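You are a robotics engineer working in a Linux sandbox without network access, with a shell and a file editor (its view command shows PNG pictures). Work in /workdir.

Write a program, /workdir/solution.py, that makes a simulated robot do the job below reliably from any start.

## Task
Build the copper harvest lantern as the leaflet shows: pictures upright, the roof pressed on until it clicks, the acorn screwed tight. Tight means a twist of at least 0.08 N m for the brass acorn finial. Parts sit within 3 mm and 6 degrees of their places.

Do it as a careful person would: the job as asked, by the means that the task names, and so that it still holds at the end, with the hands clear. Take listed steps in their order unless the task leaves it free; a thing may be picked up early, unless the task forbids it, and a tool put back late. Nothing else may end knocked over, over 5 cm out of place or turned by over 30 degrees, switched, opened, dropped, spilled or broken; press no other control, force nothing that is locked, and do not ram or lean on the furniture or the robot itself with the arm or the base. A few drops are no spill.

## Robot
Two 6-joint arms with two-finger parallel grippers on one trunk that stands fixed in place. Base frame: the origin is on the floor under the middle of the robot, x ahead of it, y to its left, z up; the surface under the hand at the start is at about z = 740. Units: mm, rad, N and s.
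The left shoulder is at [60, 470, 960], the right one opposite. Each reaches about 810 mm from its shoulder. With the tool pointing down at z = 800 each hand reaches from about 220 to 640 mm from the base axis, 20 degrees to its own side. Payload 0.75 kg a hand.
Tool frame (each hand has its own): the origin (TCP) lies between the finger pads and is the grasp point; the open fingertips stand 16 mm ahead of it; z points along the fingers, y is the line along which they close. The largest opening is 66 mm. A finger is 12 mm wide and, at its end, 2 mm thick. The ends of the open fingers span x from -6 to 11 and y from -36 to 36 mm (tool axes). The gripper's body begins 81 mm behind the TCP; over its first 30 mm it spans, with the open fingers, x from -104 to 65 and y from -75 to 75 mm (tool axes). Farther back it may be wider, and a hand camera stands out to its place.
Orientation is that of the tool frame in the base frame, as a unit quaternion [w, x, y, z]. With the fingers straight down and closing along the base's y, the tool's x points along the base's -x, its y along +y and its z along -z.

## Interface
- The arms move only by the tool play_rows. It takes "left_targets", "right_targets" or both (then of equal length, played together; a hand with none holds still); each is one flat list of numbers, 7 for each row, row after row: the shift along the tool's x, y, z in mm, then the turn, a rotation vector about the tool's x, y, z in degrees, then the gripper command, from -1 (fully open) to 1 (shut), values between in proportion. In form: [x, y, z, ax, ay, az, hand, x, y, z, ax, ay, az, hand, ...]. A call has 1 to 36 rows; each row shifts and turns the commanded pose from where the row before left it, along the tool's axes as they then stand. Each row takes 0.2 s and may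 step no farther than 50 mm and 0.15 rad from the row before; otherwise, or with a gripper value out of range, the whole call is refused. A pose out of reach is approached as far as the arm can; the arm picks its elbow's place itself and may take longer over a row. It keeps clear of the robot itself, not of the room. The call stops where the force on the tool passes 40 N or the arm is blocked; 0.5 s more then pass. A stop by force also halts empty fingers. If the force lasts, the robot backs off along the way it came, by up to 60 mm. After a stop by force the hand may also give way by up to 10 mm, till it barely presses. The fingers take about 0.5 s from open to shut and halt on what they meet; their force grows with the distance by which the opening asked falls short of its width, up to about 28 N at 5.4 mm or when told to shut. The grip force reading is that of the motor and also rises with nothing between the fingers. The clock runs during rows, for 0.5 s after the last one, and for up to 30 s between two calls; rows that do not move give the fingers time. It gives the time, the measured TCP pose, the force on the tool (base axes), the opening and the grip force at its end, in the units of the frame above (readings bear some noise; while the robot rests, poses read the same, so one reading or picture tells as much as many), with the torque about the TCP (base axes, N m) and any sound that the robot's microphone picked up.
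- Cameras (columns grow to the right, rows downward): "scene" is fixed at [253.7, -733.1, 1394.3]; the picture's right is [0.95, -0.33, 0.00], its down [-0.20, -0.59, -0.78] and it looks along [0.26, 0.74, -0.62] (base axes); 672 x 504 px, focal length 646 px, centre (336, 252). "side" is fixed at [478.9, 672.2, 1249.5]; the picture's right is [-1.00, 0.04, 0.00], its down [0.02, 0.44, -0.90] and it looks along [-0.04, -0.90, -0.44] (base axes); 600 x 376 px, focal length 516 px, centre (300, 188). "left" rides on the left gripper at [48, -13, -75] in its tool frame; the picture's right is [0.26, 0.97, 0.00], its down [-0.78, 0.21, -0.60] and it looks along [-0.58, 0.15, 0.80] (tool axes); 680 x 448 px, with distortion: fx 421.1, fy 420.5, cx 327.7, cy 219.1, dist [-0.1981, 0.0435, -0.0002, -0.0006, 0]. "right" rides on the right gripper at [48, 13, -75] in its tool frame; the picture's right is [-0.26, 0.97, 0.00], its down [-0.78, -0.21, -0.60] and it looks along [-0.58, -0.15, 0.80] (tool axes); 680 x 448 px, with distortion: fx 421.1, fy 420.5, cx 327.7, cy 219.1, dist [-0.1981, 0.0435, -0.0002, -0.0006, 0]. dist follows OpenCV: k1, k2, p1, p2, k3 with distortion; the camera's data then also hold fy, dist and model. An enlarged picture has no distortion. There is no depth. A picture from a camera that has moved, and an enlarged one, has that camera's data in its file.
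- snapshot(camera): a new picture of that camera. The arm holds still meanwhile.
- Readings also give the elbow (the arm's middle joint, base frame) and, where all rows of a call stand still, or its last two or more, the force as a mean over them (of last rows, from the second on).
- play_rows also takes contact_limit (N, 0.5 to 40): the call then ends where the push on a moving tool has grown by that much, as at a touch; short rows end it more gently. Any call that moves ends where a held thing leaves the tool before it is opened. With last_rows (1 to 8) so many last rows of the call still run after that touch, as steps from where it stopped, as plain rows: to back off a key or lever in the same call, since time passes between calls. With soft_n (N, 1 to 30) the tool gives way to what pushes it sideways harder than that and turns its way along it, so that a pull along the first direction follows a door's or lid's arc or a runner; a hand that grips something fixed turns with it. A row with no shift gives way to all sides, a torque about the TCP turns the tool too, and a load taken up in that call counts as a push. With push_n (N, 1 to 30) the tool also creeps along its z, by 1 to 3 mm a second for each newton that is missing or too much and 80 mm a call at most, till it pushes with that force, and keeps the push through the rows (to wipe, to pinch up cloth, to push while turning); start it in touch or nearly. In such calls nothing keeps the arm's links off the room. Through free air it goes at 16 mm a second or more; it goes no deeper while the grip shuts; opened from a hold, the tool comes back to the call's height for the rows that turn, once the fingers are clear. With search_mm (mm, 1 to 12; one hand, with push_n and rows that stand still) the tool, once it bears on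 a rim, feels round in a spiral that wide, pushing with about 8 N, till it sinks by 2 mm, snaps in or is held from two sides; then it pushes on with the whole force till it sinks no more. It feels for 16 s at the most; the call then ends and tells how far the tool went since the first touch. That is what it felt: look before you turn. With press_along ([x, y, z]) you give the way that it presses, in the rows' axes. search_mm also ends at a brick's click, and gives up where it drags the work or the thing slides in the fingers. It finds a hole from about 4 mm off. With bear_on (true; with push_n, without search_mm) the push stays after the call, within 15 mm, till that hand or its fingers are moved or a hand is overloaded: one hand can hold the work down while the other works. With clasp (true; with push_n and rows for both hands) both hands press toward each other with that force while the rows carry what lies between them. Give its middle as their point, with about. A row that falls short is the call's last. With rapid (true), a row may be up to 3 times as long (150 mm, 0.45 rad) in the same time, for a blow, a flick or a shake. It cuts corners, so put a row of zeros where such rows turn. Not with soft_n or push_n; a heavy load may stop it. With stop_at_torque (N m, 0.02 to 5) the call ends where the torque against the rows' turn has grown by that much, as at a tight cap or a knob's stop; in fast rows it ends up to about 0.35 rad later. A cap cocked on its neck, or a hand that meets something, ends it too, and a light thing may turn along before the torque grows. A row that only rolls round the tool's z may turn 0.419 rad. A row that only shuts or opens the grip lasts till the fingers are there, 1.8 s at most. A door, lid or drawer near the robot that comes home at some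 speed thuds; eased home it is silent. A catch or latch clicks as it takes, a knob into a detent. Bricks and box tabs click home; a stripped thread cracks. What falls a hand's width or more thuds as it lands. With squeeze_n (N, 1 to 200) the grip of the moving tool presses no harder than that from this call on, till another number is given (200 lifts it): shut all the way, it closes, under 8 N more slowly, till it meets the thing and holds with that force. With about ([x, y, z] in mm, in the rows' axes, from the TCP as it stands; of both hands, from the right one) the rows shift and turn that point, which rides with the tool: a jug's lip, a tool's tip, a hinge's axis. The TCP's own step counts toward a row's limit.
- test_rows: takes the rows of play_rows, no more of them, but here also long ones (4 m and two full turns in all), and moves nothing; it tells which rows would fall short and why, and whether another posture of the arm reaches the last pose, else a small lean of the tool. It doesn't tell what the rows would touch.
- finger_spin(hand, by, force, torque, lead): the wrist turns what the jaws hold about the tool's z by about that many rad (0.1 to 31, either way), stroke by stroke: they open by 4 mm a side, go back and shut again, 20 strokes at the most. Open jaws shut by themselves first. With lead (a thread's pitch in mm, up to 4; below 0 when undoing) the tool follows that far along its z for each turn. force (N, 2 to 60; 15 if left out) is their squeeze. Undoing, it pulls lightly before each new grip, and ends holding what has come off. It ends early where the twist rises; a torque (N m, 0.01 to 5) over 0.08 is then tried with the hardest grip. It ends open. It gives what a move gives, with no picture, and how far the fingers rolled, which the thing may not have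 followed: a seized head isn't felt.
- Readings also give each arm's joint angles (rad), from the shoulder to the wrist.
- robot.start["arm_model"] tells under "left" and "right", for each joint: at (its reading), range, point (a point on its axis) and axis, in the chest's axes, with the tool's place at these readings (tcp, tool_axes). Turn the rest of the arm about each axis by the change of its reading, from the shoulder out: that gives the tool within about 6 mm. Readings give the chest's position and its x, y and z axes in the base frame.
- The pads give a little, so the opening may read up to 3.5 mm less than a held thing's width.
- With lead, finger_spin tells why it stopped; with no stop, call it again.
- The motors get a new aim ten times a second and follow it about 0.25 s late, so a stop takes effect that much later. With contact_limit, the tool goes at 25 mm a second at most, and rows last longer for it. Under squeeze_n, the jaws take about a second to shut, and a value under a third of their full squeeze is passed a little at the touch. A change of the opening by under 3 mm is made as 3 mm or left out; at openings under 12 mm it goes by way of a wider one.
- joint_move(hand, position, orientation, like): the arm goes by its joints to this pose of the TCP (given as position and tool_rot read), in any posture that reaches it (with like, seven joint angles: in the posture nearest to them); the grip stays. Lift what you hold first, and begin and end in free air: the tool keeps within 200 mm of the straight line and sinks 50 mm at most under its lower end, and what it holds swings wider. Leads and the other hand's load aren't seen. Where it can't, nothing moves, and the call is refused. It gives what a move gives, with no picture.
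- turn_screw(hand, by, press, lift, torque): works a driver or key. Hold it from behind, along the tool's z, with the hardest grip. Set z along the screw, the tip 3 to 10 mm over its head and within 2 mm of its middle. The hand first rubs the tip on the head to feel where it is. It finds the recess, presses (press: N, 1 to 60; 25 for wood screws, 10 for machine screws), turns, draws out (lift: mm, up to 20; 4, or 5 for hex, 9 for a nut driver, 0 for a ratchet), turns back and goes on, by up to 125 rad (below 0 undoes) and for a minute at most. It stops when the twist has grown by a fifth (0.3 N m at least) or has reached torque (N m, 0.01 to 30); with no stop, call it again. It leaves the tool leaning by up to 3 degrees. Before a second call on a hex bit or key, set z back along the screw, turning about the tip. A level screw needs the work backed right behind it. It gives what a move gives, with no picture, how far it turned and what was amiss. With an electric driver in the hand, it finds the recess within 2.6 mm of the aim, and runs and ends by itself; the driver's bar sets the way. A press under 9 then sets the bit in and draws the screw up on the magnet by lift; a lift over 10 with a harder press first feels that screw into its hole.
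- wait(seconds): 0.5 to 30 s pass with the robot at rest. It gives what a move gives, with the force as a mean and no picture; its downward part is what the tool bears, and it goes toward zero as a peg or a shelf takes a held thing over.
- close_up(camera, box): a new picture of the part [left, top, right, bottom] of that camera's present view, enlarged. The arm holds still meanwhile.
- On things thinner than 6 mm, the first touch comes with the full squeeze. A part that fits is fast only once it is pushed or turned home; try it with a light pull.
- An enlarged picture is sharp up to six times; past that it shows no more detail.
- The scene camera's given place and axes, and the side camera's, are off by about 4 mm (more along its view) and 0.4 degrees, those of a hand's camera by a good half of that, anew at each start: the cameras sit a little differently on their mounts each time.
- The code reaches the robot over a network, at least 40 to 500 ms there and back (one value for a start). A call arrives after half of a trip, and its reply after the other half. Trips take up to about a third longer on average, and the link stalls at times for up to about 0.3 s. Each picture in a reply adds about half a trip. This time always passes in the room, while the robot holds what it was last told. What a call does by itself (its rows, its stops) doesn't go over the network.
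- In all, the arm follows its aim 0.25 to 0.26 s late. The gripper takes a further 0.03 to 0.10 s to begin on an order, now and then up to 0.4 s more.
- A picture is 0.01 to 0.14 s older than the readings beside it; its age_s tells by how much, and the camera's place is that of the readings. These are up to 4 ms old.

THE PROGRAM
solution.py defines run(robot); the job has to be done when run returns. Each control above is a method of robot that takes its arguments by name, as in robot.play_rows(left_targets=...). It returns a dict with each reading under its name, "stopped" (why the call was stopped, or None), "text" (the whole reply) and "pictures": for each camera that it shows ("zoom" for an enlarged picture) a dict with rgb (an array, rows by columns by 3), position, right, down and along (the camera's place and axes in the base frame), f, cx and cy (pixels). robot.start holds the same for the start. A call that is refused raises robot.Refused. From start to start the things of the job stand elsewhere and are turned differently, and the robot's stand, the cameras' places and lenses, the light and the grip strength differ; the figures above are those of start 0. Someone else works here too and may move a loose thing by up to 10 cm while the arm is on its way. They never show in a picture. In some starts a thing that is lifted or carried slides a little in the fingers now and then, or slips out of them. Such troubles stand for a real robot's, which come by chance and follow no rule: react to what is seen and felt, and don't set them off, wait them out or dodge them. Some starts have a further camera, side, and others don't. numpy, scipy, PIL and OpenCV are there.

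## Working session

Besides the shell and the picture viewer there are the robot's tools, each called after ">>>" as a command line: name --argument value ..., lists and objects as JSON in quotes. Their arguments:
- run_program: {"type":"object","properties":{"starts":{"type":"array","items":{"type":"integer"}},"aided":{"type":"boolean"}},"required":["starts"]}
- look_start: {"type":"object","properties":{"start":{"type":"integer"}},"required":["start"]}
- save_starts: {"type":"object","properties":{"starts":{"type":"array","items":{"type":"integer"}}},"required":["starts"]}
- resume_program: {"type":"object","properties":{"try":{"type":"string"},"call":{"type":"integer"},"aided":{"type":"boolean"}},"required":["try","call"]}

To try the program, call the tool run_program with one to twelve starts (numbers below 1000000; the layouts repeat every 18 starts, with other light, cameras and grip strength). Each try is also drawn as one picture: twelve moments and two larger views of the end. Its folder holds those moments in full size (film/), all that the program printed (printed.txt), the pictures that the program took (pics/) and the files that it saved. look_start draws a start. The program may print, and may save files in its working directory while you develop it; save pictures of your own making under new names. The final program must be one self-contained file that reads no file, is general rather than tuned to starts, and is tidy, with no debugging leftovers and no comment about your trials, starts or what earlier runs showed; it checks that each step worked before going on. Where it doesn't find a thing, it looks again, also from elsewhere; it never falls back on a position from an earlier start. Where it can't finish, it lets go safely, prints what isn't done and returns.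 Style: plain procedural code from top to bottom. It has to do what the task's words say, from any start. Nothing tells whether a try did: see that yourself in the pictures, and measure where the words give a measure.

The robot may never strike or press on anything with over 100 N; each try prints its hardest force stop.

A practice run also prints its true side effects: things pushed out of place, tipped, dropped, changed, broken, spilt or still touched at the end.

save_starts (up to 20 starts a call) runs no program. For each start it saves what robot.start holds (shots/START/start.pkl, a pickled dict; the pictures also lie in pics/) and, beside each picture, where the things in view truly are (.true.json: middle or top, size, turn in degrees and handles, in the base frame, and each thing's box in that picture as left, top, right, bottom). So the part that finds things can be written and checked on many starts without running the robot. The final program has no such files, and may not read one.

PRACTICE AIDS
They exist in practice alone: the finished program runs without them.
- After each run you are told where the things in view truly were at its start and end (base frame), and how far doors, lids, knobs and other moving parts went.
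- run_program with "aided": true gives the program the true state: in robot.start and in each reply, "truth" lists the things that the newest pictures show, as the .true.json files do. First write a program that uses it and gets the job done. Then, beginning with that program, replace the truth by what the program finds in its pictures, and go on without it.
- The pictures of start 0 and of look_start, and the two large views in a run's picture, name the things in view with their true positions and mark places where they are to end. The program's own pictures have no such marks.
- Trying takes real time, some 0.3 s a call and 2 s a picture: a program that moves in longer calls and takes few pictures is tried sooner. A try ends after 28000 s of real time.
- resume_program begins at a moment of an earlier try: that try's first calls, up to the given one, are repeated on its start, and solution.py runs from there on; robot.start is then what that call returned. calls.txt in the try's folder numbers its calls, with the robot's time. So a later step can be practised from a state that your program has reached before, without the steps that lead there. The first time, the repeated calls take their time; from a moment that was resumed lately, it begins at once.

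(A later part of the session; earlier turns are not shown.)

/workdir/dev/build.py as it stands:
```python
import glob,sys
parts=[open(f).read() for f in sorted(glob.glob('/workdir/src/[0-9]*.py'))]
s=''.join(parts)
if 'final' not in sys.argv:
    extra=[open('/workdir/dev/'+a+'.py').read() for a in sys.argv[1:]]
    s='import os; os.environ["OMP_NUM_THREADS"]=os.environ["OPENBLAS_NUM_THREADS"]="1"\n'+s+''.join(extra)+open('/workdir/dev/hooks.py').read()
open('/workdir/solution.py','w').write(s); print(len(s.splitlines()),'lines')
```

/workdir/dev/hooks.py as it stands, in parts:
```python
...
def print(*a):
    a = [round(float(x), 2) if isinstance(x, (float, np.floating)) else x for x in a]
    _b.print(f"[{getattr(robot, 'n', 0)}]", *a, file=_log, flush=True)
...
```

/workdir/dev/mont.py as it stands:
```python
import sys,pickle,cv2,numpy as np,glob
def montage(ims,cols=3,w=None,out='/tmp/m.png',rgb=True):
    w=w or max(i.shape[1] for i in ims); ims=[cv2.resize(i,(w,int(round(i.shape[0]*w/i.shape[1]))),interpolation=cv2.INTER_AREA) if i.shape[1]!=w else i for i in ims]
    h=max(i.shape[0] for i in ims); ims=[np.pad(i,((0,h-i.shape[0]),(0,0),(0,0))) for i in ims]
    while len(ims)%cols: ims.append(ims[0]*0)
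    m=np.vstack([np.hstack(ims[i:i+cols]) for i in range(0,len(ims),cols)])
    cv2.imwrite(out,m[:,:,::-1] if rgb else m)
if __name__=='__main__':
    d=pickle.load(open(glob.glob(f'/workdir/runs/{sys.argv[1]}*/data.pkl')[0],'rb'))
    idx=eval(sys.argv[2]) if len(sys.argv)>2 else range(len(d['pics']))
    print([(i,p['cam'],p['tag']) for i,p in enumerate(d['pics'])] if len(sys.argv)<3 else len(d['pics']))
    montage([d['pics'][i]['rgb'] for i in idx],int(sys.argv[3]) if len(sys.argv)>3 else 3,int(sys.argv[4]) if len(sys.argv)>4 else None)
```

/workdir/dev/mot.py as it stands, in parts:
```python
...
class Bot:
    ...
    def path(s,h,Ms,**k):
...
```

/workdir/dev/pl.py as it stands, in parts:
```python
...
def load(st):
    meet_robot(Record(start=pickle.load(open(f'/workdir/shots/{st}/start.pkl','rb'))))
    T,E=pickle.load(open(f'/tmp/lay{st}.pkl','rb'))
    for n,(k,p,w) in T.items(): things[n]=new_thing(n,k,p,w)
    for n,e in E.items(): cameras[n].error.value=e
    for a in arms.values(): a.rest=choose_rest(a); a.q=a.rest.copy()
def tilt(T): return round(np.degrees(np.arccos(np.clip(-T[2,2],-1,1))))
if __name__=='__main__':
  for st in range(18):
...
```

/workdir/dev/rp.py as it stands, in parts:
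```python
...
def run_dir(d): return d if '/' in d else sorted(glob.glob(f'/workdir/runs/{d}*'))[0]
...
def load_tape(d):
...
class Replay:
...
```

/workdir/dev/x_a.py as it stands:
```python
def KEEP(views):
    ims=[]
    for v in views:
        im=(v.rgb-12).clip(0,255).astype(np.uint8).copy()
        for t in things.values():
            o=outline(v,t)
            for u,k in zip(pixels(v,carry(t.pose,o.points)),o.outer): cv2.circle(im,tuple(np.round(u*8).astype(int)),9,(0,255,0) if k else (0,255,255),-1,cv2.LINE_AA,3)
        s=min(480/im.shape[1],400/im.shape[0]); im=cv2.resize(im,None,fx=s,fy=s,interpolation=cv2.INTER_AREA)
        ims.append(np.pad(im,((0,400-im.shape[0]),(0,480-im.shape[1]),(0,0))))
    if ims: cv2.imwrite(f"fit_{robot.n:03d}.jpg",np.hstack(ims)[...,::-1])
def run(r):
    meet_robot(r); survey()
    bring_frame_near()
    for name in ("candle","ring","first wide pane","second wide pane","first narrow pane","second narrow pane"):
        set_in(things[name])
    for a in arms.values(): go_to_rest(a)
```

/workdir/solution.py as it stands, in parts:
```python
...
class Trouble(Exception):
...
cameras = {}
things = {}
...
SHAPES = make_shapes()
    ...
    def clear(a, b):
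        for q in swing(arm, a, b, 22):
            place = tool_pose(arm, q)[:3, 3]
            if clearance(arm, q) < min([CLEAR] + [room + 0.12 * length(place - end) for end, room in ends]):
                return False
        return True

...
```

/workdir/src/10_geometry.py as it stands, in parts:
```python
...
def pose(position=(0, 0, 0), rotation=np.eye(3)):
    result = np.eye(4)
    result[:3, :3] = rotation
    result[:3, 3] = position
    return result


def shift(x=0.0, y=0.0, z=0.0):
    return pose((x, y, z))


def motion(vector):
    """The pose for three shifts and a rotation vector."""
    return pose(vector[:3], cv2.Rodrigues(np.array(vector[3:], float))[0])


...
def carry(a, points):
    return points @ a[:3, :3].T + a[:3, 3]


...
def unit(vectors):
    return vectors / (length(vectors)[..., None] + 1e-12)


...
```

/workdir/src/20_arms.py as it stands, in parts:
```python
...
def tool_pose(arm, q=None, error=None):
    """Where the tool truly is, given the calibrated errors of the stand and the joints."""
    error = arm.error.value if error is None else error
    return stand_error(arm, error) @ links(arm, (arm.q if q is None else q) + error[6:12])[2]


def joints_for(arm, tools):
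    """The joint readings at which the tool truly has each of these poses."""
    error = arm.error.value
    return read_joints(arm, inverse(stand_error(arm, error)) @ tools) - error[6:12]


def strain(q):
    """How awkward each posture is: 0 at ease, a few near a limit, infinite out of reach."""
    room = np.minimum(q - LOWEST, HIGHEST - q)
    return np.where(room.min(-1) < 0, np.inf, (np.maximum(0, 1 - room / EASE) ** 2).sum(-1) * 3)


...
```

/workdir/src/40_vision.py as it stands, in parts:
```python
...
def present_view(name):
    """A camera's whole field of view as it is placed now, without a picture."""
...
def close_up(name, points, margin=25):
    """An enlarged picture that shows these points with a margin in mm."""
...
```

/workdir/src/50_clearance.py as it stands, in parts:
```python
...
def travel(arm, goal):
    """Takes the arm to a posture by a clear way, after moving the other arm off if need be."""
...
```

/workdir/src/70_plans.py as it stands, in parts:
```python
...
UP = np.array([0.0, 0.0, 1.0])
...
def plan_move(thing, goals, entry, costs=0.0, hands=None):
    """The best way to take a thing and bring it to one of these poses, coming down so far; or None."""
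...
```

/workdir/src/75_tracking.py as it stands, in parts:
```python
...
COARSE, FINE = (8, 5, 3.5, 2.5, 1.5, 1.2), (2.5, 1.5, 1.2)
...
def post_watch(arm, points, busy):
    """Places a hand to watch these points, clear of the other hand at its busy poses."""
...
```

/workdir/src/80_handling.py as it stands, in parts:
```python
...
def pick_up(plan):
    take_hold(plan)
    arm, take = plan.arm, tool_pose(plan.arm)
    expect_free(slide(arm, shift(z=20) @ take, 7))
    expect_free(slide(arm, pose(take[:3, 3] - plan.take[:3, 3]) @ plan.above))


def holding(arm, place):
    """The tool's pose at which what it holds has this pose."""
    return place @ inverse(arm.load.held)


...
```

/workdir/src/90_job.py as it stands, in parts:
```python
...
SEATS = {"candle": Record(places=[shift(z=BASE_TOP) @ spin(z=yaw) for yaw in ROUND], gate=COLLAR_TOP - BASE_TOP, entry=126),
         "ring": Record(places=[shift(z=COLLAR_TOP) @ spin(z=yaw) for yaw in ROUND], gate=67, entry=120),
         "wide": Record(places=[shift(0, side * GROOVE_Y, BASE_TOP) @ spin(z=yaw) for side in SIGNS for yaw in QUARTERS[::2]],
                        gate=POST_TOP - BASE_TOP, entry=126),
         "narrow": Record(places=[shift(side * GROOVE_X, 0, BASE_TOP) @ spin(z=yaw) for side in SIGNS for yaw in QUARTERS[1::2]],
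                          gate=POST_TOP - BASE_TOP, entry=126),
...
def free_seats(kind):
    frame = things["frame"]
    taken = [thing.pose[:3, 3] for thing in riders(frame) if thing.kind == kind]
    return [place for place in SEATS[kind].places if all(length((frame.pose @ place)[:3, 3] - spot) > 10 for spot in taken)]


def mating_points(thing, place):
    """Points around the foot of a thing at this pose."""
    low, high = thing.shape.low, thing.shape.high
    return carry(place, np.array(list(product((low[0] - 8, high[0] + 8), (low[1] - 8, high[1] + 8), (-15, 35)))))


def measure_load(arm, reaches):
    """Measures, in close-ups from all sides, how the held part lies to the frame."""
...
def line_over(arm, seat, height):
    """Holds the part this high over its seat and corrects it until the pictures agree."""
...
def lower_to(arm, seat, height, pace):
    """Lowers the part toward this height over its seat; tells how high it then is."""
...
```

```bash
cd /workdir/runs/016_start0; cut -c1-260 log.txt; ls *.jpg | tr '\n' ' '
```

```text
[34]    look frame [-0.35  0.15  0.17 -0.02  0.   -0.  ] 0.89
[38]    take miss [-0.6  -0.1  -1.65 -0.12 -0.   -0.  ]
[40]    width 13.9 [-0.4  -0.47 -1.72 -0.02  0.06 -0.04]
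[47]    look frame [ 0.1   0.25  0.25 -0.03  0.02 -0.29] 0.89
[47] candle right tilt 0.05 cost 1.33
[50]    look candle [ 0.4   2.04 -0.07 -0.    0.   -2.66] 0.84
[55]    take miss [ 0.39  0.12 -0.36  0.04  0.25  0.26]
[57]    width 38.6 [-0.17 -0.53 -0.92  0.23  0.13  0.24]
[68]    measure [-0.14  2.28  1.98  1.94  0.81 -0.01] [0.18 0.09 0.28 0.04 0.04 0.02] [('scene', 0.48, 0.87), ('right', 0.55, 0.87), ('left', 0.46, 0.83)]
[68]    over [-0.15  2.59  0.83  1.96  0.74 -0.09]
[78]    measure [ 1.51 -3.04  0.04 -2.1  -0.93 -0.01] [-0.17  0.23  0.21  0.01  0.03  0.01] [('scene', 0.35, 0.91), ('right', 0.37, 0.87), ('left', 0.51, 0.83)]
[78]    over [ 0.98 -2.8  -0.04 -2.04 -0.93 -0.05]
[88]    measure [ 0.17  0.32  0.37  0.15 -0.01 -0.01] [ 0.01  0.04  0.16 -0.01  0.02  0.01] [('scene', 0.37, 0.91), ('right', 0.36, 0.86), ('left', 0.56, 0.86)]
[88]    over [-0.03 -0.25  0.22 -0.05  0.04  0.1 ]
[89]    lower -2.4 [ 0.3   0.08  0.84  0.05 -0.14 -0.17] [-0.2 -1.4  0.4] None
[90]    lower -3 [ 0.53 -0.42  0.96 -0.16  0.08  0.12] [-2.  -1.   2.8] None
[94]    measure [-0.1  -0.33 -0.25  0.02 -0.05  0.01] [ 0.15 -0.07  0.15  0.01 -0.01 -0.02] [('scene', 0.3, 0.9), ('right', 0.28, 0.83), ('left', 0.57, 0.81), ('side', 0.32, 0.86)]
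[94]    seated [ 0.42 -0.58  0.56 -0.14  0.04  0.15]
[98] ring left tilt 0.03 cost 7.19
[101]    look ring [ 0.    0.97 -0.02  0.    0.   -1.63] 0.85
[107]    take miss [-0.13 -0.51  1.11 -0.05  0.01 -0.14]
[109]    width 57.0 [-0.5   0.11  0.73 -0.12  0.15 -0.04]
[123]    measure [ 1.58  0.43  1.11  0.01  0.18 -0.01] [-0.22 -0.59 -0.24  0.02 -0.04  0.05] [('right', 0.49, 0.9), ('left', 0.61, 0.81), ('side', 0.76, 0.77)]
[123]    over [ 0.55  0.28  1.53 -0.12  0.06  0.05]
[133]    measure [-0.13  0.21  0.1   0.04 -0.17 -0.01] [ 0.11 -0.02  0.01 -0.   -0.01 -0.01] [('right', 0.48, 0.88), ('left', 0.59, 0.8), ('side', 0.74, 0.79)]
[133]    over [ 0.77  1.31 -0.46  0.28 -0.45  0.25]
[138]    measure [ 0.04 -0.05 -0.17 -0.11  0.17 -0.02] [-0.15 -0.1   0.01 -0.01 -0.    0.  ] [('right', 0.58, 0.88), ('left', 0.6, 0.77), ('side', 0.73, 0.77)]
[138]    over [-0.14 -0.13 -0.72 -0.21  0.1   0.02]
[139]    lower 59 [-0.68 -1.24 60.02 -0.12  0.05  0.02] [ 0.9 -3.8 -0.8] None
[140]    lower -3 [ 0.7   0.77  0.38  0.16 -0.01 -0.09] [ 0.6 -0.3 -0.5] None
[143]    measure [-0.07  0.13 -0.09  0.05 -0.11  0.  ] [ 0.04 -0.03 -0.11  0.   -0.02 -0.02] [('right', 0.37, 0.77), ('left', 0.49, 0.71), ('side', 0.4, 0.89)]
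[143]    seated [ 0.66  0.87  0.4   0.22 -0.14 -0.06]
[147] first wide pane right tilt 2.0 cost 1.89
[150]    look first wide pane [-0.34  0.08  0.02  0.32 -0.01 -0.01] 0.84
[153]    take miss [-0.66 -0.13 -0.31 -0.12 -0.06  0.1 ]
[155]    width 2.9 [-0.11 -0.   -0.38 -0.16  0.08  0.07]
[165]    measure [ 0.51 -0.57  0.6   0.02 -0.14 -0.1 ] [-0.02  0.87 -0.22  0.01 -0.    0.01] [('scene', 0.79, 0.93), ('right', 0.85, 0.88), ('left', 0.93, 0.81), ('side', 0.77, 0.73)]
[165]    over [ 0.75  0.16  0.09  0.08 -0.16 -0.06]
[172]    measure [ 0.03 -0.05 -0.26 -0.11 -0.03 -0.01] [-0.04 -0.01 -0.09  0.01  0.01  0.01] [('scene', 0.8, 0.93), ('right', 0.87, 0.89), ('left', 0.93, 0.83), ('side', 0.77, 0.81)]
[172]    over [ 0.    0.15  0.67 -0.12  0.06 -0.21]
[173]    lower 104.0 [  1.05   0.12 103.99   0.23  -0.02  -0.01] [-3.6 -5.3 -3.5] None
[174]    lower -3 [ 0.11  0.12  0.26 -0.06  0.14 -0.31] [-2.6 -4.2 -0.7] None
[178]    measure [-3.71  0.19  0.87  0.24  2.35  0.44] [-0.41 -0.45 -0.08 -0.05  0.03 -0.41] [('scene', 0.51, 0.93), ('right', 0.79, 0.44), ('left', 0.3, 0.67), ('side', 0.6, 0.88)]
[178]    seated [-4.25 -0.14  1.2   0.13  2.52  0.53]
[182] second wide pane right tilt 1.81 cost 1.91
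[185]    look second wide pane [-1.    0.57  0.    0.92  0.   -0.  ] 0.79
[189]    take miss [-0.11 -0.79  0.09  0.14 -0.23 -0.12]
[191]    width 2.9 [ 0.4  -0.09 -0.03 -0.02 -0.04 -0.08]
[205]    measure [ 0.59  0.5   0.11  0.05 -0.17 -0.18] [ 0.06 -0.35 -0.05 -0.   -0.01 -0.01] [('scene', 0.85, 0.89), ('right', 0.87, 0.83), ('left', 0.93, 0.74), ('side', 0.57, 0.79)]
[205]    over [ 0.39  1.02 -0.21 -0.04 -0.07 -0.09]
[215]    measure [-0.27 -0.42 -0.01 -0.27  0.05  0.11] [ 0.03  0.19 -0.02  0.01 -0.01  0.01] [('scene', 0.84, 0.89), ('right', 0.87, 0.84), ('left', 0.93, 0.69), ('side', 0.64, 0.76)]
[215]    over [-0.65 -0.53 -0.23 -0.19  0.11  0.04]
[221]    measure [ 0.52  0.2  -0.11  0.13 -0.12 -0.03] [ 0.05 -0.2   0.02 -0.01 -0.01 -0.  ] [('scene', 0.84, 0.89), ('right', 0.87, 0.83), ('left', 0.93, 0.73), ('side', 0.62, 0.75)]
[221]    over [ 0.29  0.24  0.23  0.08 -0.1  -0.03]
[222]    lower 104.0 [  0.87   0.13 102.87   0.13   0.    -0.07] [1.7 3.9 0.9] None
[223]    lower -3 [ 0.75 -0.54  0.05  0.05  0.04 -0.11] [-1.3 -0.7  3.2] None
[227]    measure [ 0.2   0.3  -0.46 -0.01 -0.01 -0.18] [ 0.09 -0.15  0.05 -0.03  0.   -0.06] [('scene', 0.61, 0.87), ('right', 0.81, 0.62), ('left', 0.0, 0.63), ('side', 0.2, 0.89)]
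[227]    seated [ 0.83 -0.1  -0.45  0.07  0.03 -0.23]
[231] first narrow pane right tilt 2.06 cost 1.09
[235]    look first narrow pane [-0.45  0.21  0.01  0.86 -0.01  0.04] 0.83
[238]    take miss [-0.4   0.48  1.05  0.2   0.01  0.06]
[240]    width 2.9 [-0.33  0.43  0.8   0.19  0.04  0.06]
[250]    measure [-0.35 -0.67  1.   -0.01  0.17 -0.29] [ 0.15  0.21  0.06  0.04  0.03 -0.07] [('scene', 0.89, 0.78), ('right', 0.77, 0.82), ('left', 0.92, 0.88), ('side', 0.93, 0.74)]
[250]    over [-0.45 -0.91  0.98 -0.01  0.12 -0.23]
[261]    measure [-0.06  0.12 -0.07  0.09  0.01 -0.03] [-0.12  0.06  0.08  0.01  0.   -0.03] [('scene', 0.89, 0.79), ('right', 0.81, 0.89), ('left', 0.92, 0.86), ('side', 0.92, 0.75)]
[261]    over [ 0.01  1.32 -0.37  0.3   0.02 -0.31]
[267]    measure [ 0.05  0.07  0.22  0.02 -0.03  0.02] [ 0.04  0.04  0.06  0.01 -0.02  0.  ] [('scene', 0.9, 0.79), ('right', 0.79, 0.89), ('left', 0.93, 0.88), ('side', 0.93, 0.73)]
[267]    over [-0.02 -0.16  0.9  -0.04 -0.07 -0.22]
[268]    lower 104.0 [ -0.52  -0.97 103.12  -0.01  -0.     0.18] [-2.2 -3.7 -2.9] None
[269]    lower -3 [-0.34 -0.05  0.53  0.22  0.06 -0.15] [-2.8 -6.   0. ] None
[273]    measure [-0.6   0.57 -0.16  0.25  0.16  0.  ] [ 0.03  0.15  0.03 -0.03  0.01  0.11] [('scene', 0.78, 0.91), ('right', 0.56, 0.8), ('left', 0.0, 0.55), ('side', 0.36, 0.82)]
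[273]    seated [-0.87  0.49  0.33  0.49  0.25 -0.26]
[277] second narrow pane right tilt 10.17 cost 2.25
[282]    look second narrow pane [-0.31  0.39  0.01  1.06  0.01 -0.04] 0.83
[285]    take miss [-0.66  0.37  1.21 -0.2   0.01  0.2 ]
[287]    width 2.9 [-0.58 -0.02  0.69 -0.21 -0.08  0.05]
[302]    measure [-0.36 -0.11  1.53 -0.27  0.23  0.1 ] [-0.18 -0.07  0.06  0.02 -0.01 -0.02] [('scene', 0.92, 0.88), ('right', 0.79, 0.18), ('left', 0.92, 0.78), ('side', 0.71, 0.68)]
[302]    over [-0.41 -0.94  5.71 -0.5   0.04 -0.06]
[310]    measure [-0.12 -0.2   0.27 -0.08  0.05 -0.06] [ 0.05 -0.02  0.07 -0.01 -0.02 -0.  ] [('scene', 0.9, 0.89), ('right', 0.81, 0.23), ('left', 0.89, 0.82), ('side', 0.7, 0.68)]
[310]    over [ 0.01  0.11  0.48 -0.13  0.   -0.01]
[311]    lower 104.0 [  0.57  -1.01 109.79  -0.33  -0.11  -0.29] [ -6.  -13.3  -3.4] None
[322]    measure [ 0.49  0.18  0.09 -0.   -0.19 -0.02] [ 0.06 -0.04  0.03 -0.01 -0.    0.  ] [('scene', 0.92, 0.89), ('right', 0.77, 0.18), ('left', 0.9, 0.66), ('side', 0.73, 0.83)]
[322]    over [ 1.56 -0.26  0.24 -0.11 -0.31 -0.19]
[328]    measure [-0.46 -0.04  0.03  0.02  0.12 -0.02] [-0.01 -0.01  0.04  0.01 -0.    0.02] [('scene', 0.9, 0.88), ('right', 0.8, 0.24), ('left', 0.9, 0.78), ('side', 0.72, 0.74)]
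[328]    over [-0.65  0.08  0.74 -0.05  0.18 -0.06]
[339]    measure [-0.03  0.06 -0.27  0.05  0.07  0.03] [ 0.05  0.04  0.01  0.01 -0.01  0.  ] [('scene', 0.92, 0.88), ('right', 0.8, 0.24), ('left', 0.89, 0.82), ('side', 0.65, 0.73)]
[339]    over [-0.36  0.26 -0.03  0.12  0.16  0.04]
[340]    lower 104.0 [  0.52   1.01 102.23   0.09  -0.13  -0.04] [ -4.  -10.1  -3.8] None
[341]    lower -3 [-0.62 -0.25  0.33  0.13  0.05 -0.08] [-2.2 -2.4  3.3] None
[345]    measure [-0.5  -0.02 -0.21 -0.08  0.13  0.3 ] [ 0.28  0.23 -0.02 -0.03 -0.01 -0.01] [('scene', 0.0, 0.73), ('right', 0.83, 0.35), ('left', 0.81, 0.83), ('side', 0.79, 0.84)]
[345]    seated [-1.35  0.    0.14  0.06  0.15  0.23]
[351] cpu 29
fit_068.jpg fit_078.jpg fit_088.jpg fit_094.jpg fit_123.jpg fit_133.jpg fit_138.jpg fit_143.jpg fit_165.jpg fit_172.jpg fit_178.jpg fit_205.jpg fit_215.jpg fit_221.jpg fit_227.jpg fit_250.jpg fit_261.jpg fit_267.jpg fit_273.jpg fit_302.jpg fit_310.jpg fit_322.jpg fit_328.jpg fit_339.jpg fit_345.jpg 
```

View /workdir/runs/016_start0/film.png

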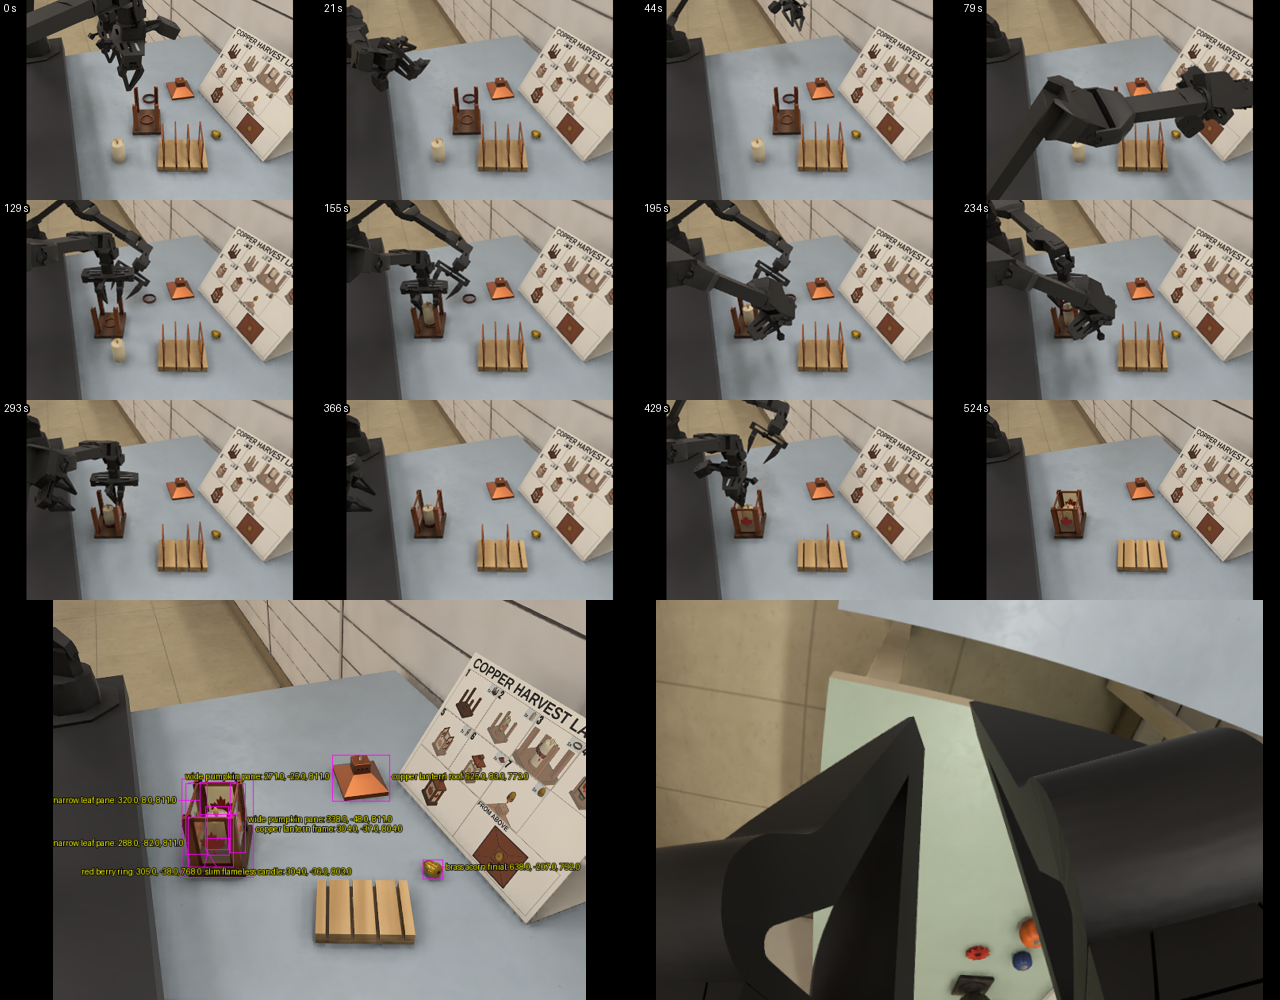

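```bash
cd /workdir/runs/016_start0; cat > /workdir/dev/fits.py <<'E'
import sys,glob,cv2,numpy as np
d=sorted(glob.glob(f'/workdir/runs/{sys.argv[1]}*'))[0]
ims=[cv2.imread(f'{d}/fit_{int(n):03d}.jpg') for n in sys.argv[2:]]
w=max(i.shape[1] for i in ims)
m=np.vstack([np.pad(i,((0,0),(0,w-i.shape[1]),(0,0))) for i in ims])
cv2.imwrite('/tmp/m.png',m)
E
python3 /workdir/dev/fits.py 016 68 88 165
```

```text
(no output)
```

View /tmp/m.png

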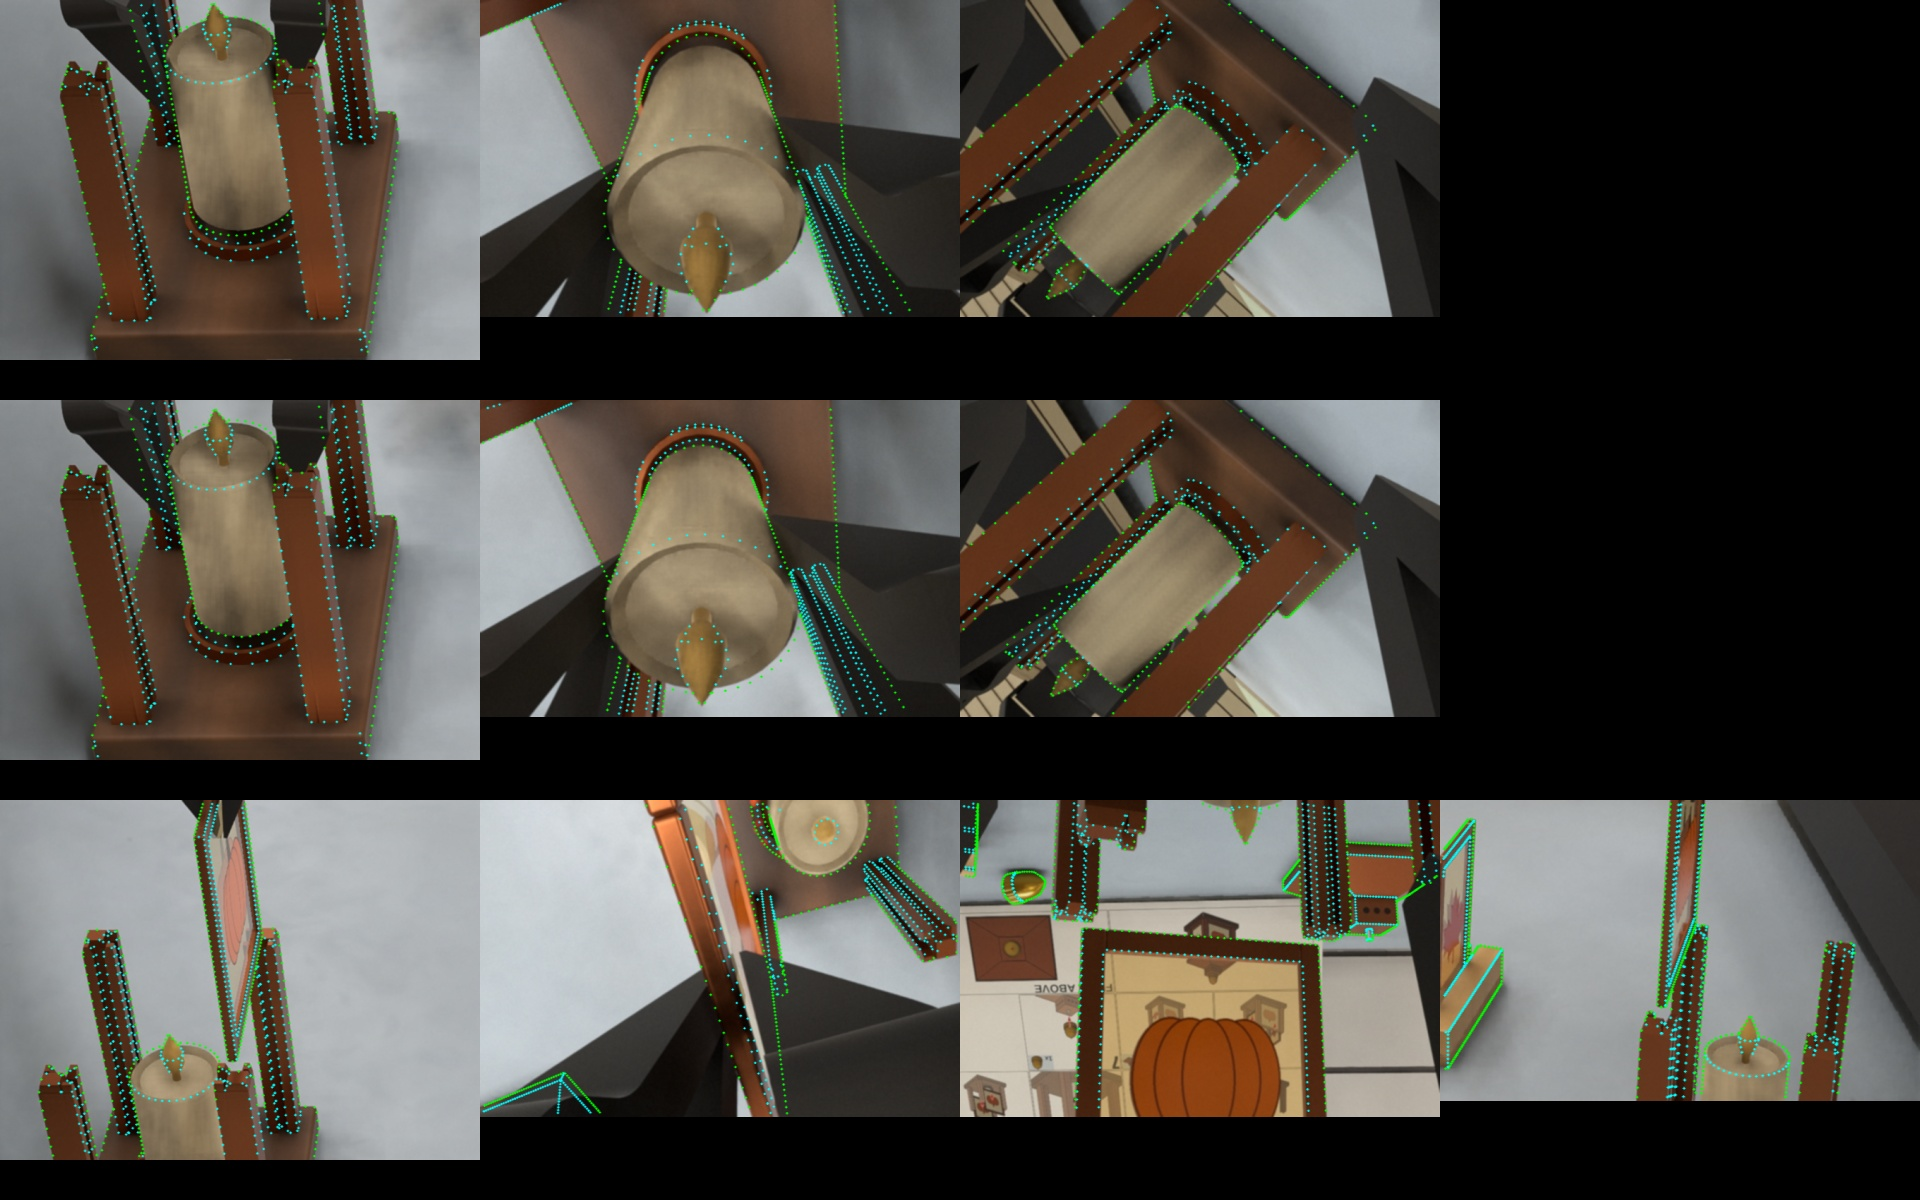

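```bash
cd /workdir; cat >> dev/hooks.py <<'E'
def save_state(path=None):
    import copy
    keep = [(c, c.wide) for c in cameras.values()]; shapes = [(t, t.shape) for t in things.values()]
    for c, w in keep: c.wide = Record(camera=c, given=w.given, focal=w.focal, centre=w.centre, size=w.size)
    for t, _ in shapes: t.shape = None
    _pickle.dump((arms, cameras, things), open(path or f'state_{robot.n:03d}.pkl', 'wb'))
    for c, w in keep: c.wide = w
    for t, s in shapes: t.shape = s
def load_state(r, run, n):
    global robot
    import glob
    robot = r
    for table, saved in zip((arms, cameras, things), _pickle.load(open(glob.glob(f'/workdir/runs/{run}*/state_{n:03d}.pkl')[0], 'rb'))):
        table.clear(); table.update(saved)
    for t in things.values(): t.shape = SHAPES[t.kind]
E
python3 dev/build.py x_a; cat > dev/replay.py <<'E'
"""replay a run offline with the present solution.py: python3 replay.py RUN [stop]; leaves S = its namespace"""
import sys,os; sys.path.insert(0,'/workdir/dev')
import rp
def replay(run,stop=None,patch=None):
    os.makedirs('/tmp/rep',exist_ok=True); os.chdir('/tmp/rep'); open('log.txt','w')
    S={}; exec(compile(open('/workdir/solution.py').read(),'solution.py','exec'),S)
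    if patch: patch(S)
    S['run'](rp.Replay(run,stop)); return S
if __name__=='__main__':
    S=replay(sys.argv[1],int(sys.argv[2]) if len(sys.argv)>2 else None)
    S['save_state'](rp.run_dir(sys.argv[1])+f"/state_{S['robot'].n:03d}.pkl"); print(S['robot'].n)
E
time python3 dev/replay.py 016; tail -3 /tmp/rep/log.txt | cut -c1-200; tail -3 runs/016_start0/calls.txt | cut -c1-200
```

```text
1650 lines
351
[345]    measure [-0.5  -0.02 -0.21 -0.08  0.13  0.3 ] [ 0.28  0.23 -0.02 -0.03 -0.01 -0.01] [('scene', 0.0, 0.73), ('right', 0.83, 0.35), ('left', 0.81, 0.83), ('side', 0.79, 0.84)]
[345]    seated [-1.35  0.    0.14  0.06  0.15  0.23]
[351] cpu 30
349 510.4 s play_rows
350 516.2 s play_rows
351 523.6 s play_rows
real	0m33.124s
user	0m31.910s
sys	0m0.450s
```

```bash
cd /workdir; head -10 dev/x_a.py > dev/keep.py; sed -i '/^def run/,$d' dev/keep.py; cat > dev/x_b.py <<'E'
def run(r):
    load_state(r,'016',351)
    thing=things['roof']
    frame, spec, seats = things["frame"], SEATS[thing.kind], free_seats(thing.kind)
    plan = plan_move(thing, [frame.pose @ seat for seat in seats], spec.entry)
    arm, seat = plan.arm, seats[plan.choice]
    print(thing.name, arm.name, "tilt", np.degrees(np.arccos(-plan.take[2, 2])), "cost", plan.cost)
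    puts = [shift(z=height) @ plan.goal @ plan.grip.pose for height in (spec.gate, spec.entry, 0)]
    post_watch(arm.other, mating_points(thing, shift(z=spec.gate) @ plan.goal), puts + [plan.near, plan.take, plan.above])
    pick_up(plan)
    travel(arm, joints_for(arm, holding(arm, shift(z=spec.entry) @ frame.pose @ seat)))
    here=tool_pose(arm); eye=present_view(arm.other.name).pose[:3,3]
    d=unit((eye-thing.pose[:3,3])*(1,1,0)); ax=np.cross(d,UP)
    p=thing.pose[:3,3]+(0,0,60)
    for ang in (0.9,0.6,0.3):
        tl=pose(p)@motion(np.r_[0,0,0,ax*ang])@pose(-thing.pose[:3,3])@here
        if np.isfinite(strain(joints_for(arm,tl))):
            travel(arm,joints_for(arm,tl)); print('ang',ang)
            KEEP([close_up(arm.other.name,carry(thing.pose,thing.shape.skin[::9]))]); break
    travel(arm, joints_for(arm, here))
    line_over(arm, seat, spec.gate + 8)
    save_state()
    for h in (6,2,-2,-6,-10,-15,-20,-26):
        lower_to(arm, seat, h, 2)
        measure_load(arm,FINE)
E
python3 dev/build.py keep x_b
```

```text
1669 lines
```

>>> resume_program --try "016_start0" --call 351

```text
start 0: the program ran to its end; ended at 619 s after 89 calls; force stops 0; side effects: hl roof is still touched; picture: runs/017_start0/film.png
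truly, at the start (base frame, mm): copper lantern frame middle [433.0, -64.0, 804.0], turned -108.0 degrees; slim flameless candle middle [303.0, -191.0, 787.0], turned 74.0 degrees; red berry ring middle [483.0, 68.0, 746.0], turned 41.0 degrees; wide pumpkin pane middle [543.0, -274.0, 803.0], turned -110.0 degrees; wide pumpkin pane middle [471.0, -248.0, 803.0], turned -110.0 degrees; narrow leaf pane middle [507.0, -261.0, 803.0], turned -110.0 degrees; narrow leaf pane middle [436.0, -234.0, 803.0], turned -110.0 degrees; copper lantern roof middle [625.0, 83.0, 772.0], turned -98.0 degrees; brass acorn finial middle [638.0, -207.0, 752.0], turned 47.0 degrees; pane holder middle [491.0, -255.0, 752.0], turned -110.0 degrees
truly, at the end (base frame, mm): copper lantern frame middle [308.0, -40.0, 806.0], turned -109.0 degrees; slim flameless candle middle [309.0, -40.0, 805.0], turned -155.0 degrees; red berry ring middle [308.0, -41.0, 770.0], turned -67.0 degrees; wide pumpkin pane middle [275.0, -28.0, 814.0], turned 71.0 degrees; wide pumpkin pane middle [343.0, -52.0, 811.0], turned -109.0 degrees; narrow leaf pane middle [325.0, 5.0, 813.0], turned 161.0 degrees; narrow leaf pane middle [292.0, -86.0, 813.0], turned -19.0 degrees; copper lantern roof middle [312.0, -42.0, 896.0], turned -110.0 degrees; brass acorn finial middle [638.0, -207.0, 752.0], turned 47.0 degrees; pane holder middle [490.0, -255.0, 752.0], turned -110.0 degrees
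```

```bash
cd /workdir/runs/017_start0; cut -c1-260 log.txt; ls *.jpg *.pkl| tr '\n' ' '; python3 /workdir/dev/fits.py 017 $(ls fit*.jpg | sed 's/fit_0*//;s/.jpg//' | sed -n '1p;2p;7p')
```

```text
[0] roof left tilt 39.96 cost 2.67
[4]    look roof [ 1.7  -0.29  0.26  0.04  0.06  0.08] 0.95
[14]    take miss [ 0.93  0.8   0.09 -0.17  0.34  0.36]
[16]    width 35.4 [ 1.07  0.79  0.07 -0.18  0.36  0.36]
[20] ang 0.9
[32]    measure [ 0.07 -1.28  0.79 -0.38  0.01  0.42] [-0.05 -0.57 -0.11 -0.    0.03  0.07] [('right', 0.59, 0.69), ('left', 0.95, 0.0), ('side', 0.86, 0.65)]
[32]    over [-0.68 -1.54  1.98 -0.48 -0.05  0.09]
[42]    measure [-0.21 -0.07  0.04  0.08  0.17 -0.  ] [-0.16 -0.09 -0.   -0.    0.    0.01] [('right', 0.52, 0.74), ('left', 0.95, 0.0), ('side', 0.82, 0.61)]
[42]    over [-1.16  0.03 -0.69  0.11  0.29 -0.25]
[52]    measure [ 0.18  0.16  0.06  0.06 -0.19  0.04] [-0.02  0.06 -0.01 -0.    0.01  0.01] [('right', 0.59, 0.74), ('left', 0.88, 0.0), ('side', 0.82, 0.64)]
[52]    over [ 0.66  1.35 -1.43  0.26 -0.16  0.12]
[57]    measure [ 0.   -0.41 -0.12 -0.21 -0.04 -0.11] [ 0.11 -0.02 -0.01  0.01  0.01  0.  ] [('right', 0.57, 0.69), ('left', 0.95, 0.0), ('side', 0.83, 0.7)]
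[57]    over [ 0.1  -0.06 -0.27 -0.25 -0.1  -0.26]
[58]    lower 6 [ 0.01  0.56  4.64  0.23 -0.25  0.08] [-0.6  1.6 -1.7] None
[61]    measure [-0.13  0.25  0.15  0.16  0.12 -0.03] [ 0.12 -0.03  0.03  0.    0.    0.03] [('right', 0.65, 0.71), ('left', 0.95, 0.0), ('side', 0.72, 0.64)]
[62]    lower 2 [ 0.43 -0.34  1.07 -0.04 -0.48  0.04] [ 0.   3.7 -2.1] None
[65]    measure [-0.11  0.09  0.09  0.15  0.15  0.05] [ 0.04  0.09  0.04  0.   -0.    0.01] [('right', 0.79, 0.7), ('left', 0.95, 0.0), ('side', 0.83, 0.65)]
[66]    lower -2 [-0.59 -1.31  0.53 -0.49  0.12  0.22] [-1.2 -0.2  1.2] None
[69]    measure [ 0.21  0.62  0.02  0.55 -0.27 -0.03] [-0.2  -0.17  0.02  0.01  0.   -0.04] [('right', 0.65, 0.69), ('left', 0.95, 0.0), ('side', 0.85, 0.71)]
[70]    lower -6 [-0.47 -1.35  0.41 -0.76 -0.08  0.21] [-0.1 -4.2  3.3] None
[73]    measure [ 0.02  0.82  0.01  0.85  0.01 -0.12] [-0.25 -0.15  0.01  0.   -0.01 -0.02] [('right', 0.63, 0.7), ('left', 0.95, 0.0), ('side', 0.84, 0.67)]
[74]    lower -10 [-0.49 -1.56  0.09 -0.75  0.18  0.19] [-2.3  4.   5.2] None
[77]    measure [-0.1   0.7   0.3   0.77 -0.02 -0.16] [-0.07 -0.27  0.01  0.   -0.    0.04] [('right', 0.73, 0.71), ('left', 0.94, 0.0), ('side', 0.85, 0.65)]
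[78]    lower -15 [-1.3  -2.79  0.37 -1.3   0.24  0.1 ] [-4.2  8.1  8.5] None
[81]    measure [ 0.37  1.32  0.11  1.51 -0.34 -0.05] [-0.55 -0.52  0.04  0.03  0.02 -0.02] [('right', 0.68, 0.64), ('left', 0.94, 0.0), ('side', 0.82, 0.69)]
[82]    lower -20 [-1.42 -6.19  0.88 -1.78  0.32  0.22] [-2.3  5.1 12. ] None
[85]    measure [ 0.41  2.32  0.14  3.13 -0.4  -0.16] [-0.44 -1.4   0.02  0.04  0.01 -0.49] [('right', 0.68, 0.55), ('left', 0.87, 0.0), ('side', 0.79, 0.54)]
[86]    lower -26 [-0.96 -9.01  0.16 -2.24  0.57  0.39] [-0.9  4.2 12.1] None
[89]    measure [ 0.08  1.28 -0.16  2.09 -0.48 -0.13] [ 0.44 -0.3  -0.03 -0.01  0.01  0.61] [('right', 0.42, 0.48), ('left', 0.39, 0.0), ('side', 0.21, 0.11)]
[89] cpu 4
fit_021.jpg fit_032.jpg fit_042.jpg fit_052.jpg fit_057.jpg fit_061.jpg fit_065.jpg fit_069.jpg fit_073.jpg fit_077.jpg fit_081.jpg fit_085.jpg fit_089.jpg state_057.pkl tape.pkl 
```

View /tmp/m.png

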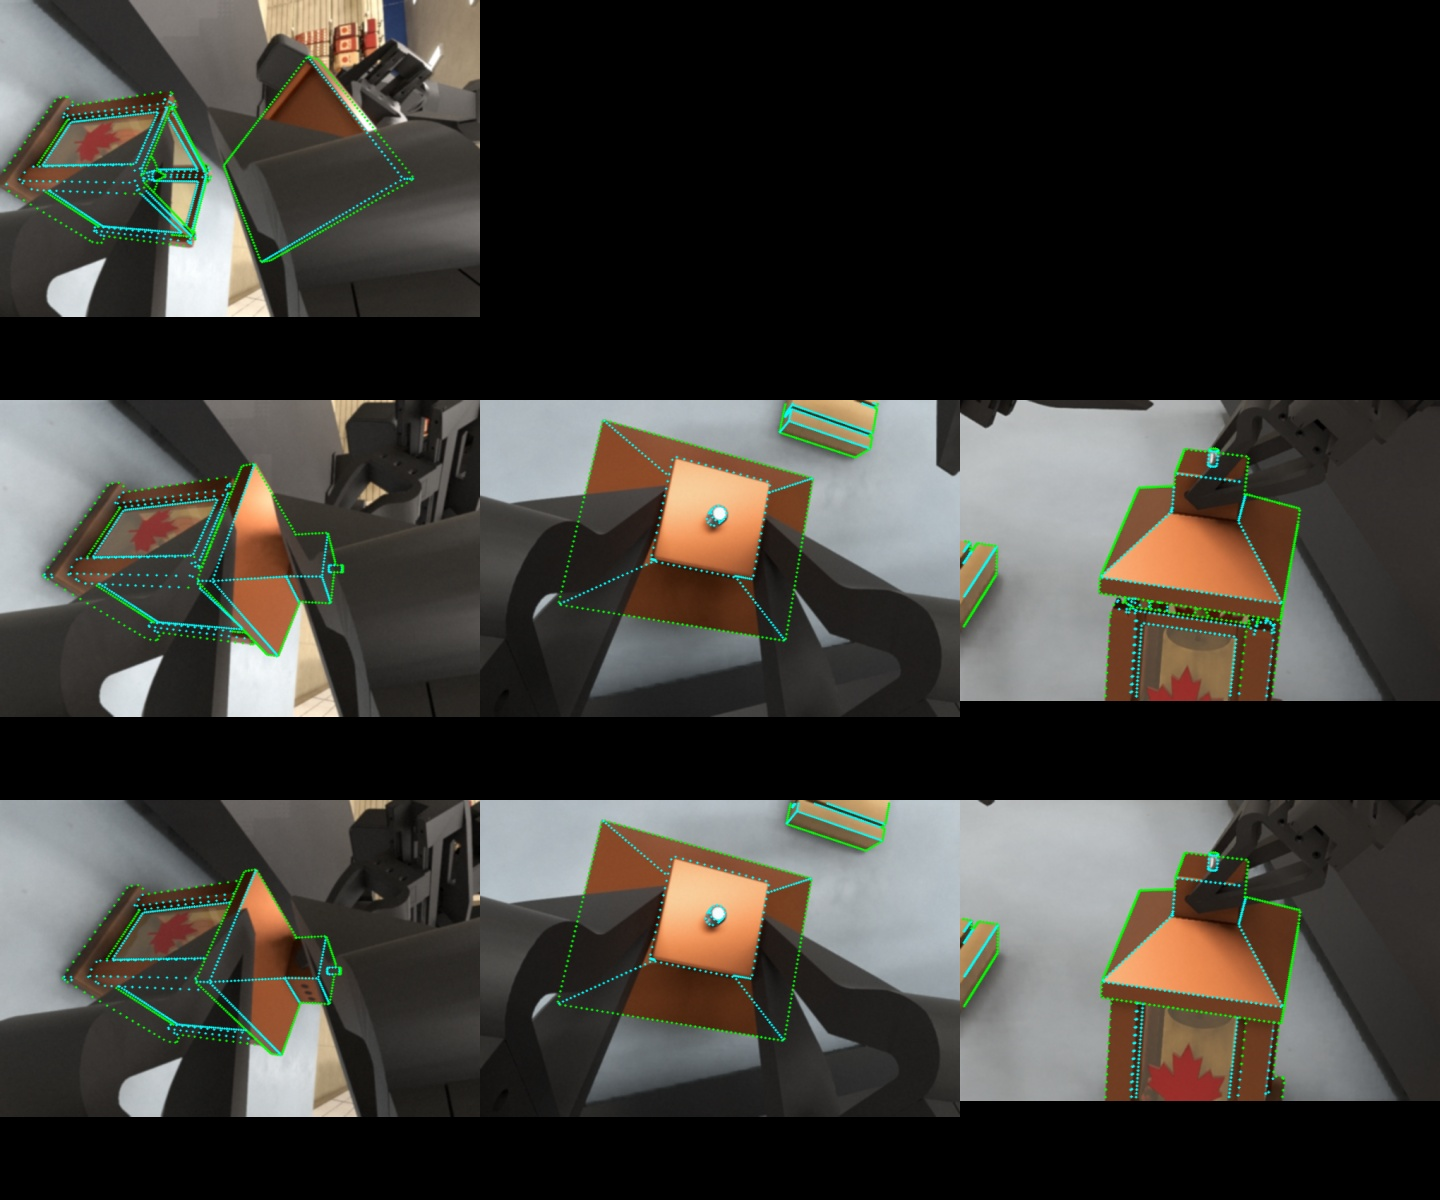

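```bash
cd /workdir/dev; python3 - <<'E'
import rp
t=rp.load_tape('017')
print([k for k in t[62][2]])
for n in (62,66,70,74,78,82,86):
    print(n,[l for l in t[n][2]['text'].split('\n') if not l.startswith(('left_','right_','chest'))])
t=rp.load_tape('016')
for n,(nm,k,r) in enumerate(t):
    l=[l for l in r.get('text','').split('\n') if l and not l.startswith(('left_','right_','chest','time_s'))]
    if nm=='play_rows' and l!=['played']: 
        if len(l)>1 or 'ound' in l[0]: print(n,l)
E
```

```text
['stopped', 'text', 'time_s', 'left_position', 'left_tool_rot', 'left_contact_force', 'left_torque', 'left_gripper_width', 'left_grip_force', 'left_joint angles', 'left_elbow', 'right_position', 'right_tool_rot', 'right_contact_force', 'right_torque', 'right_gripper_width', 'right_grip_force', 'right_joint angles', 'right_elbow', "left joints allow a turn about the tool's z of", 'chest position', 'chest axes', 'pictures']
62 ['time_s: 600.1', "left joints allow a turn about the tool's z of: [1.396, -4.712]"]
66 ['time_s: 602.1', "left joints allow a turn about the tool's z of: [1.396, -4.712]"]
70 ['time_s: 604.5', "left joints allow a turn about the tool's z of: [1.396, -4.538]"]
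74 ['time_s: 607.4', "left joints allow a turn about the tool's z of: [1.396, -4.538]"]
78 ['time_s: 610.8', "left joints allow a turn about the tool's z of: [1.396, -4.538]"]
82 ['time_s: 614.6', "left joints allow a turn about the tool's z of: [1.571, -4.538]"]
86 ['time_s: 619.2', "left joints allow a turn about the tool's z of: [1.571, -4.363]"]
```

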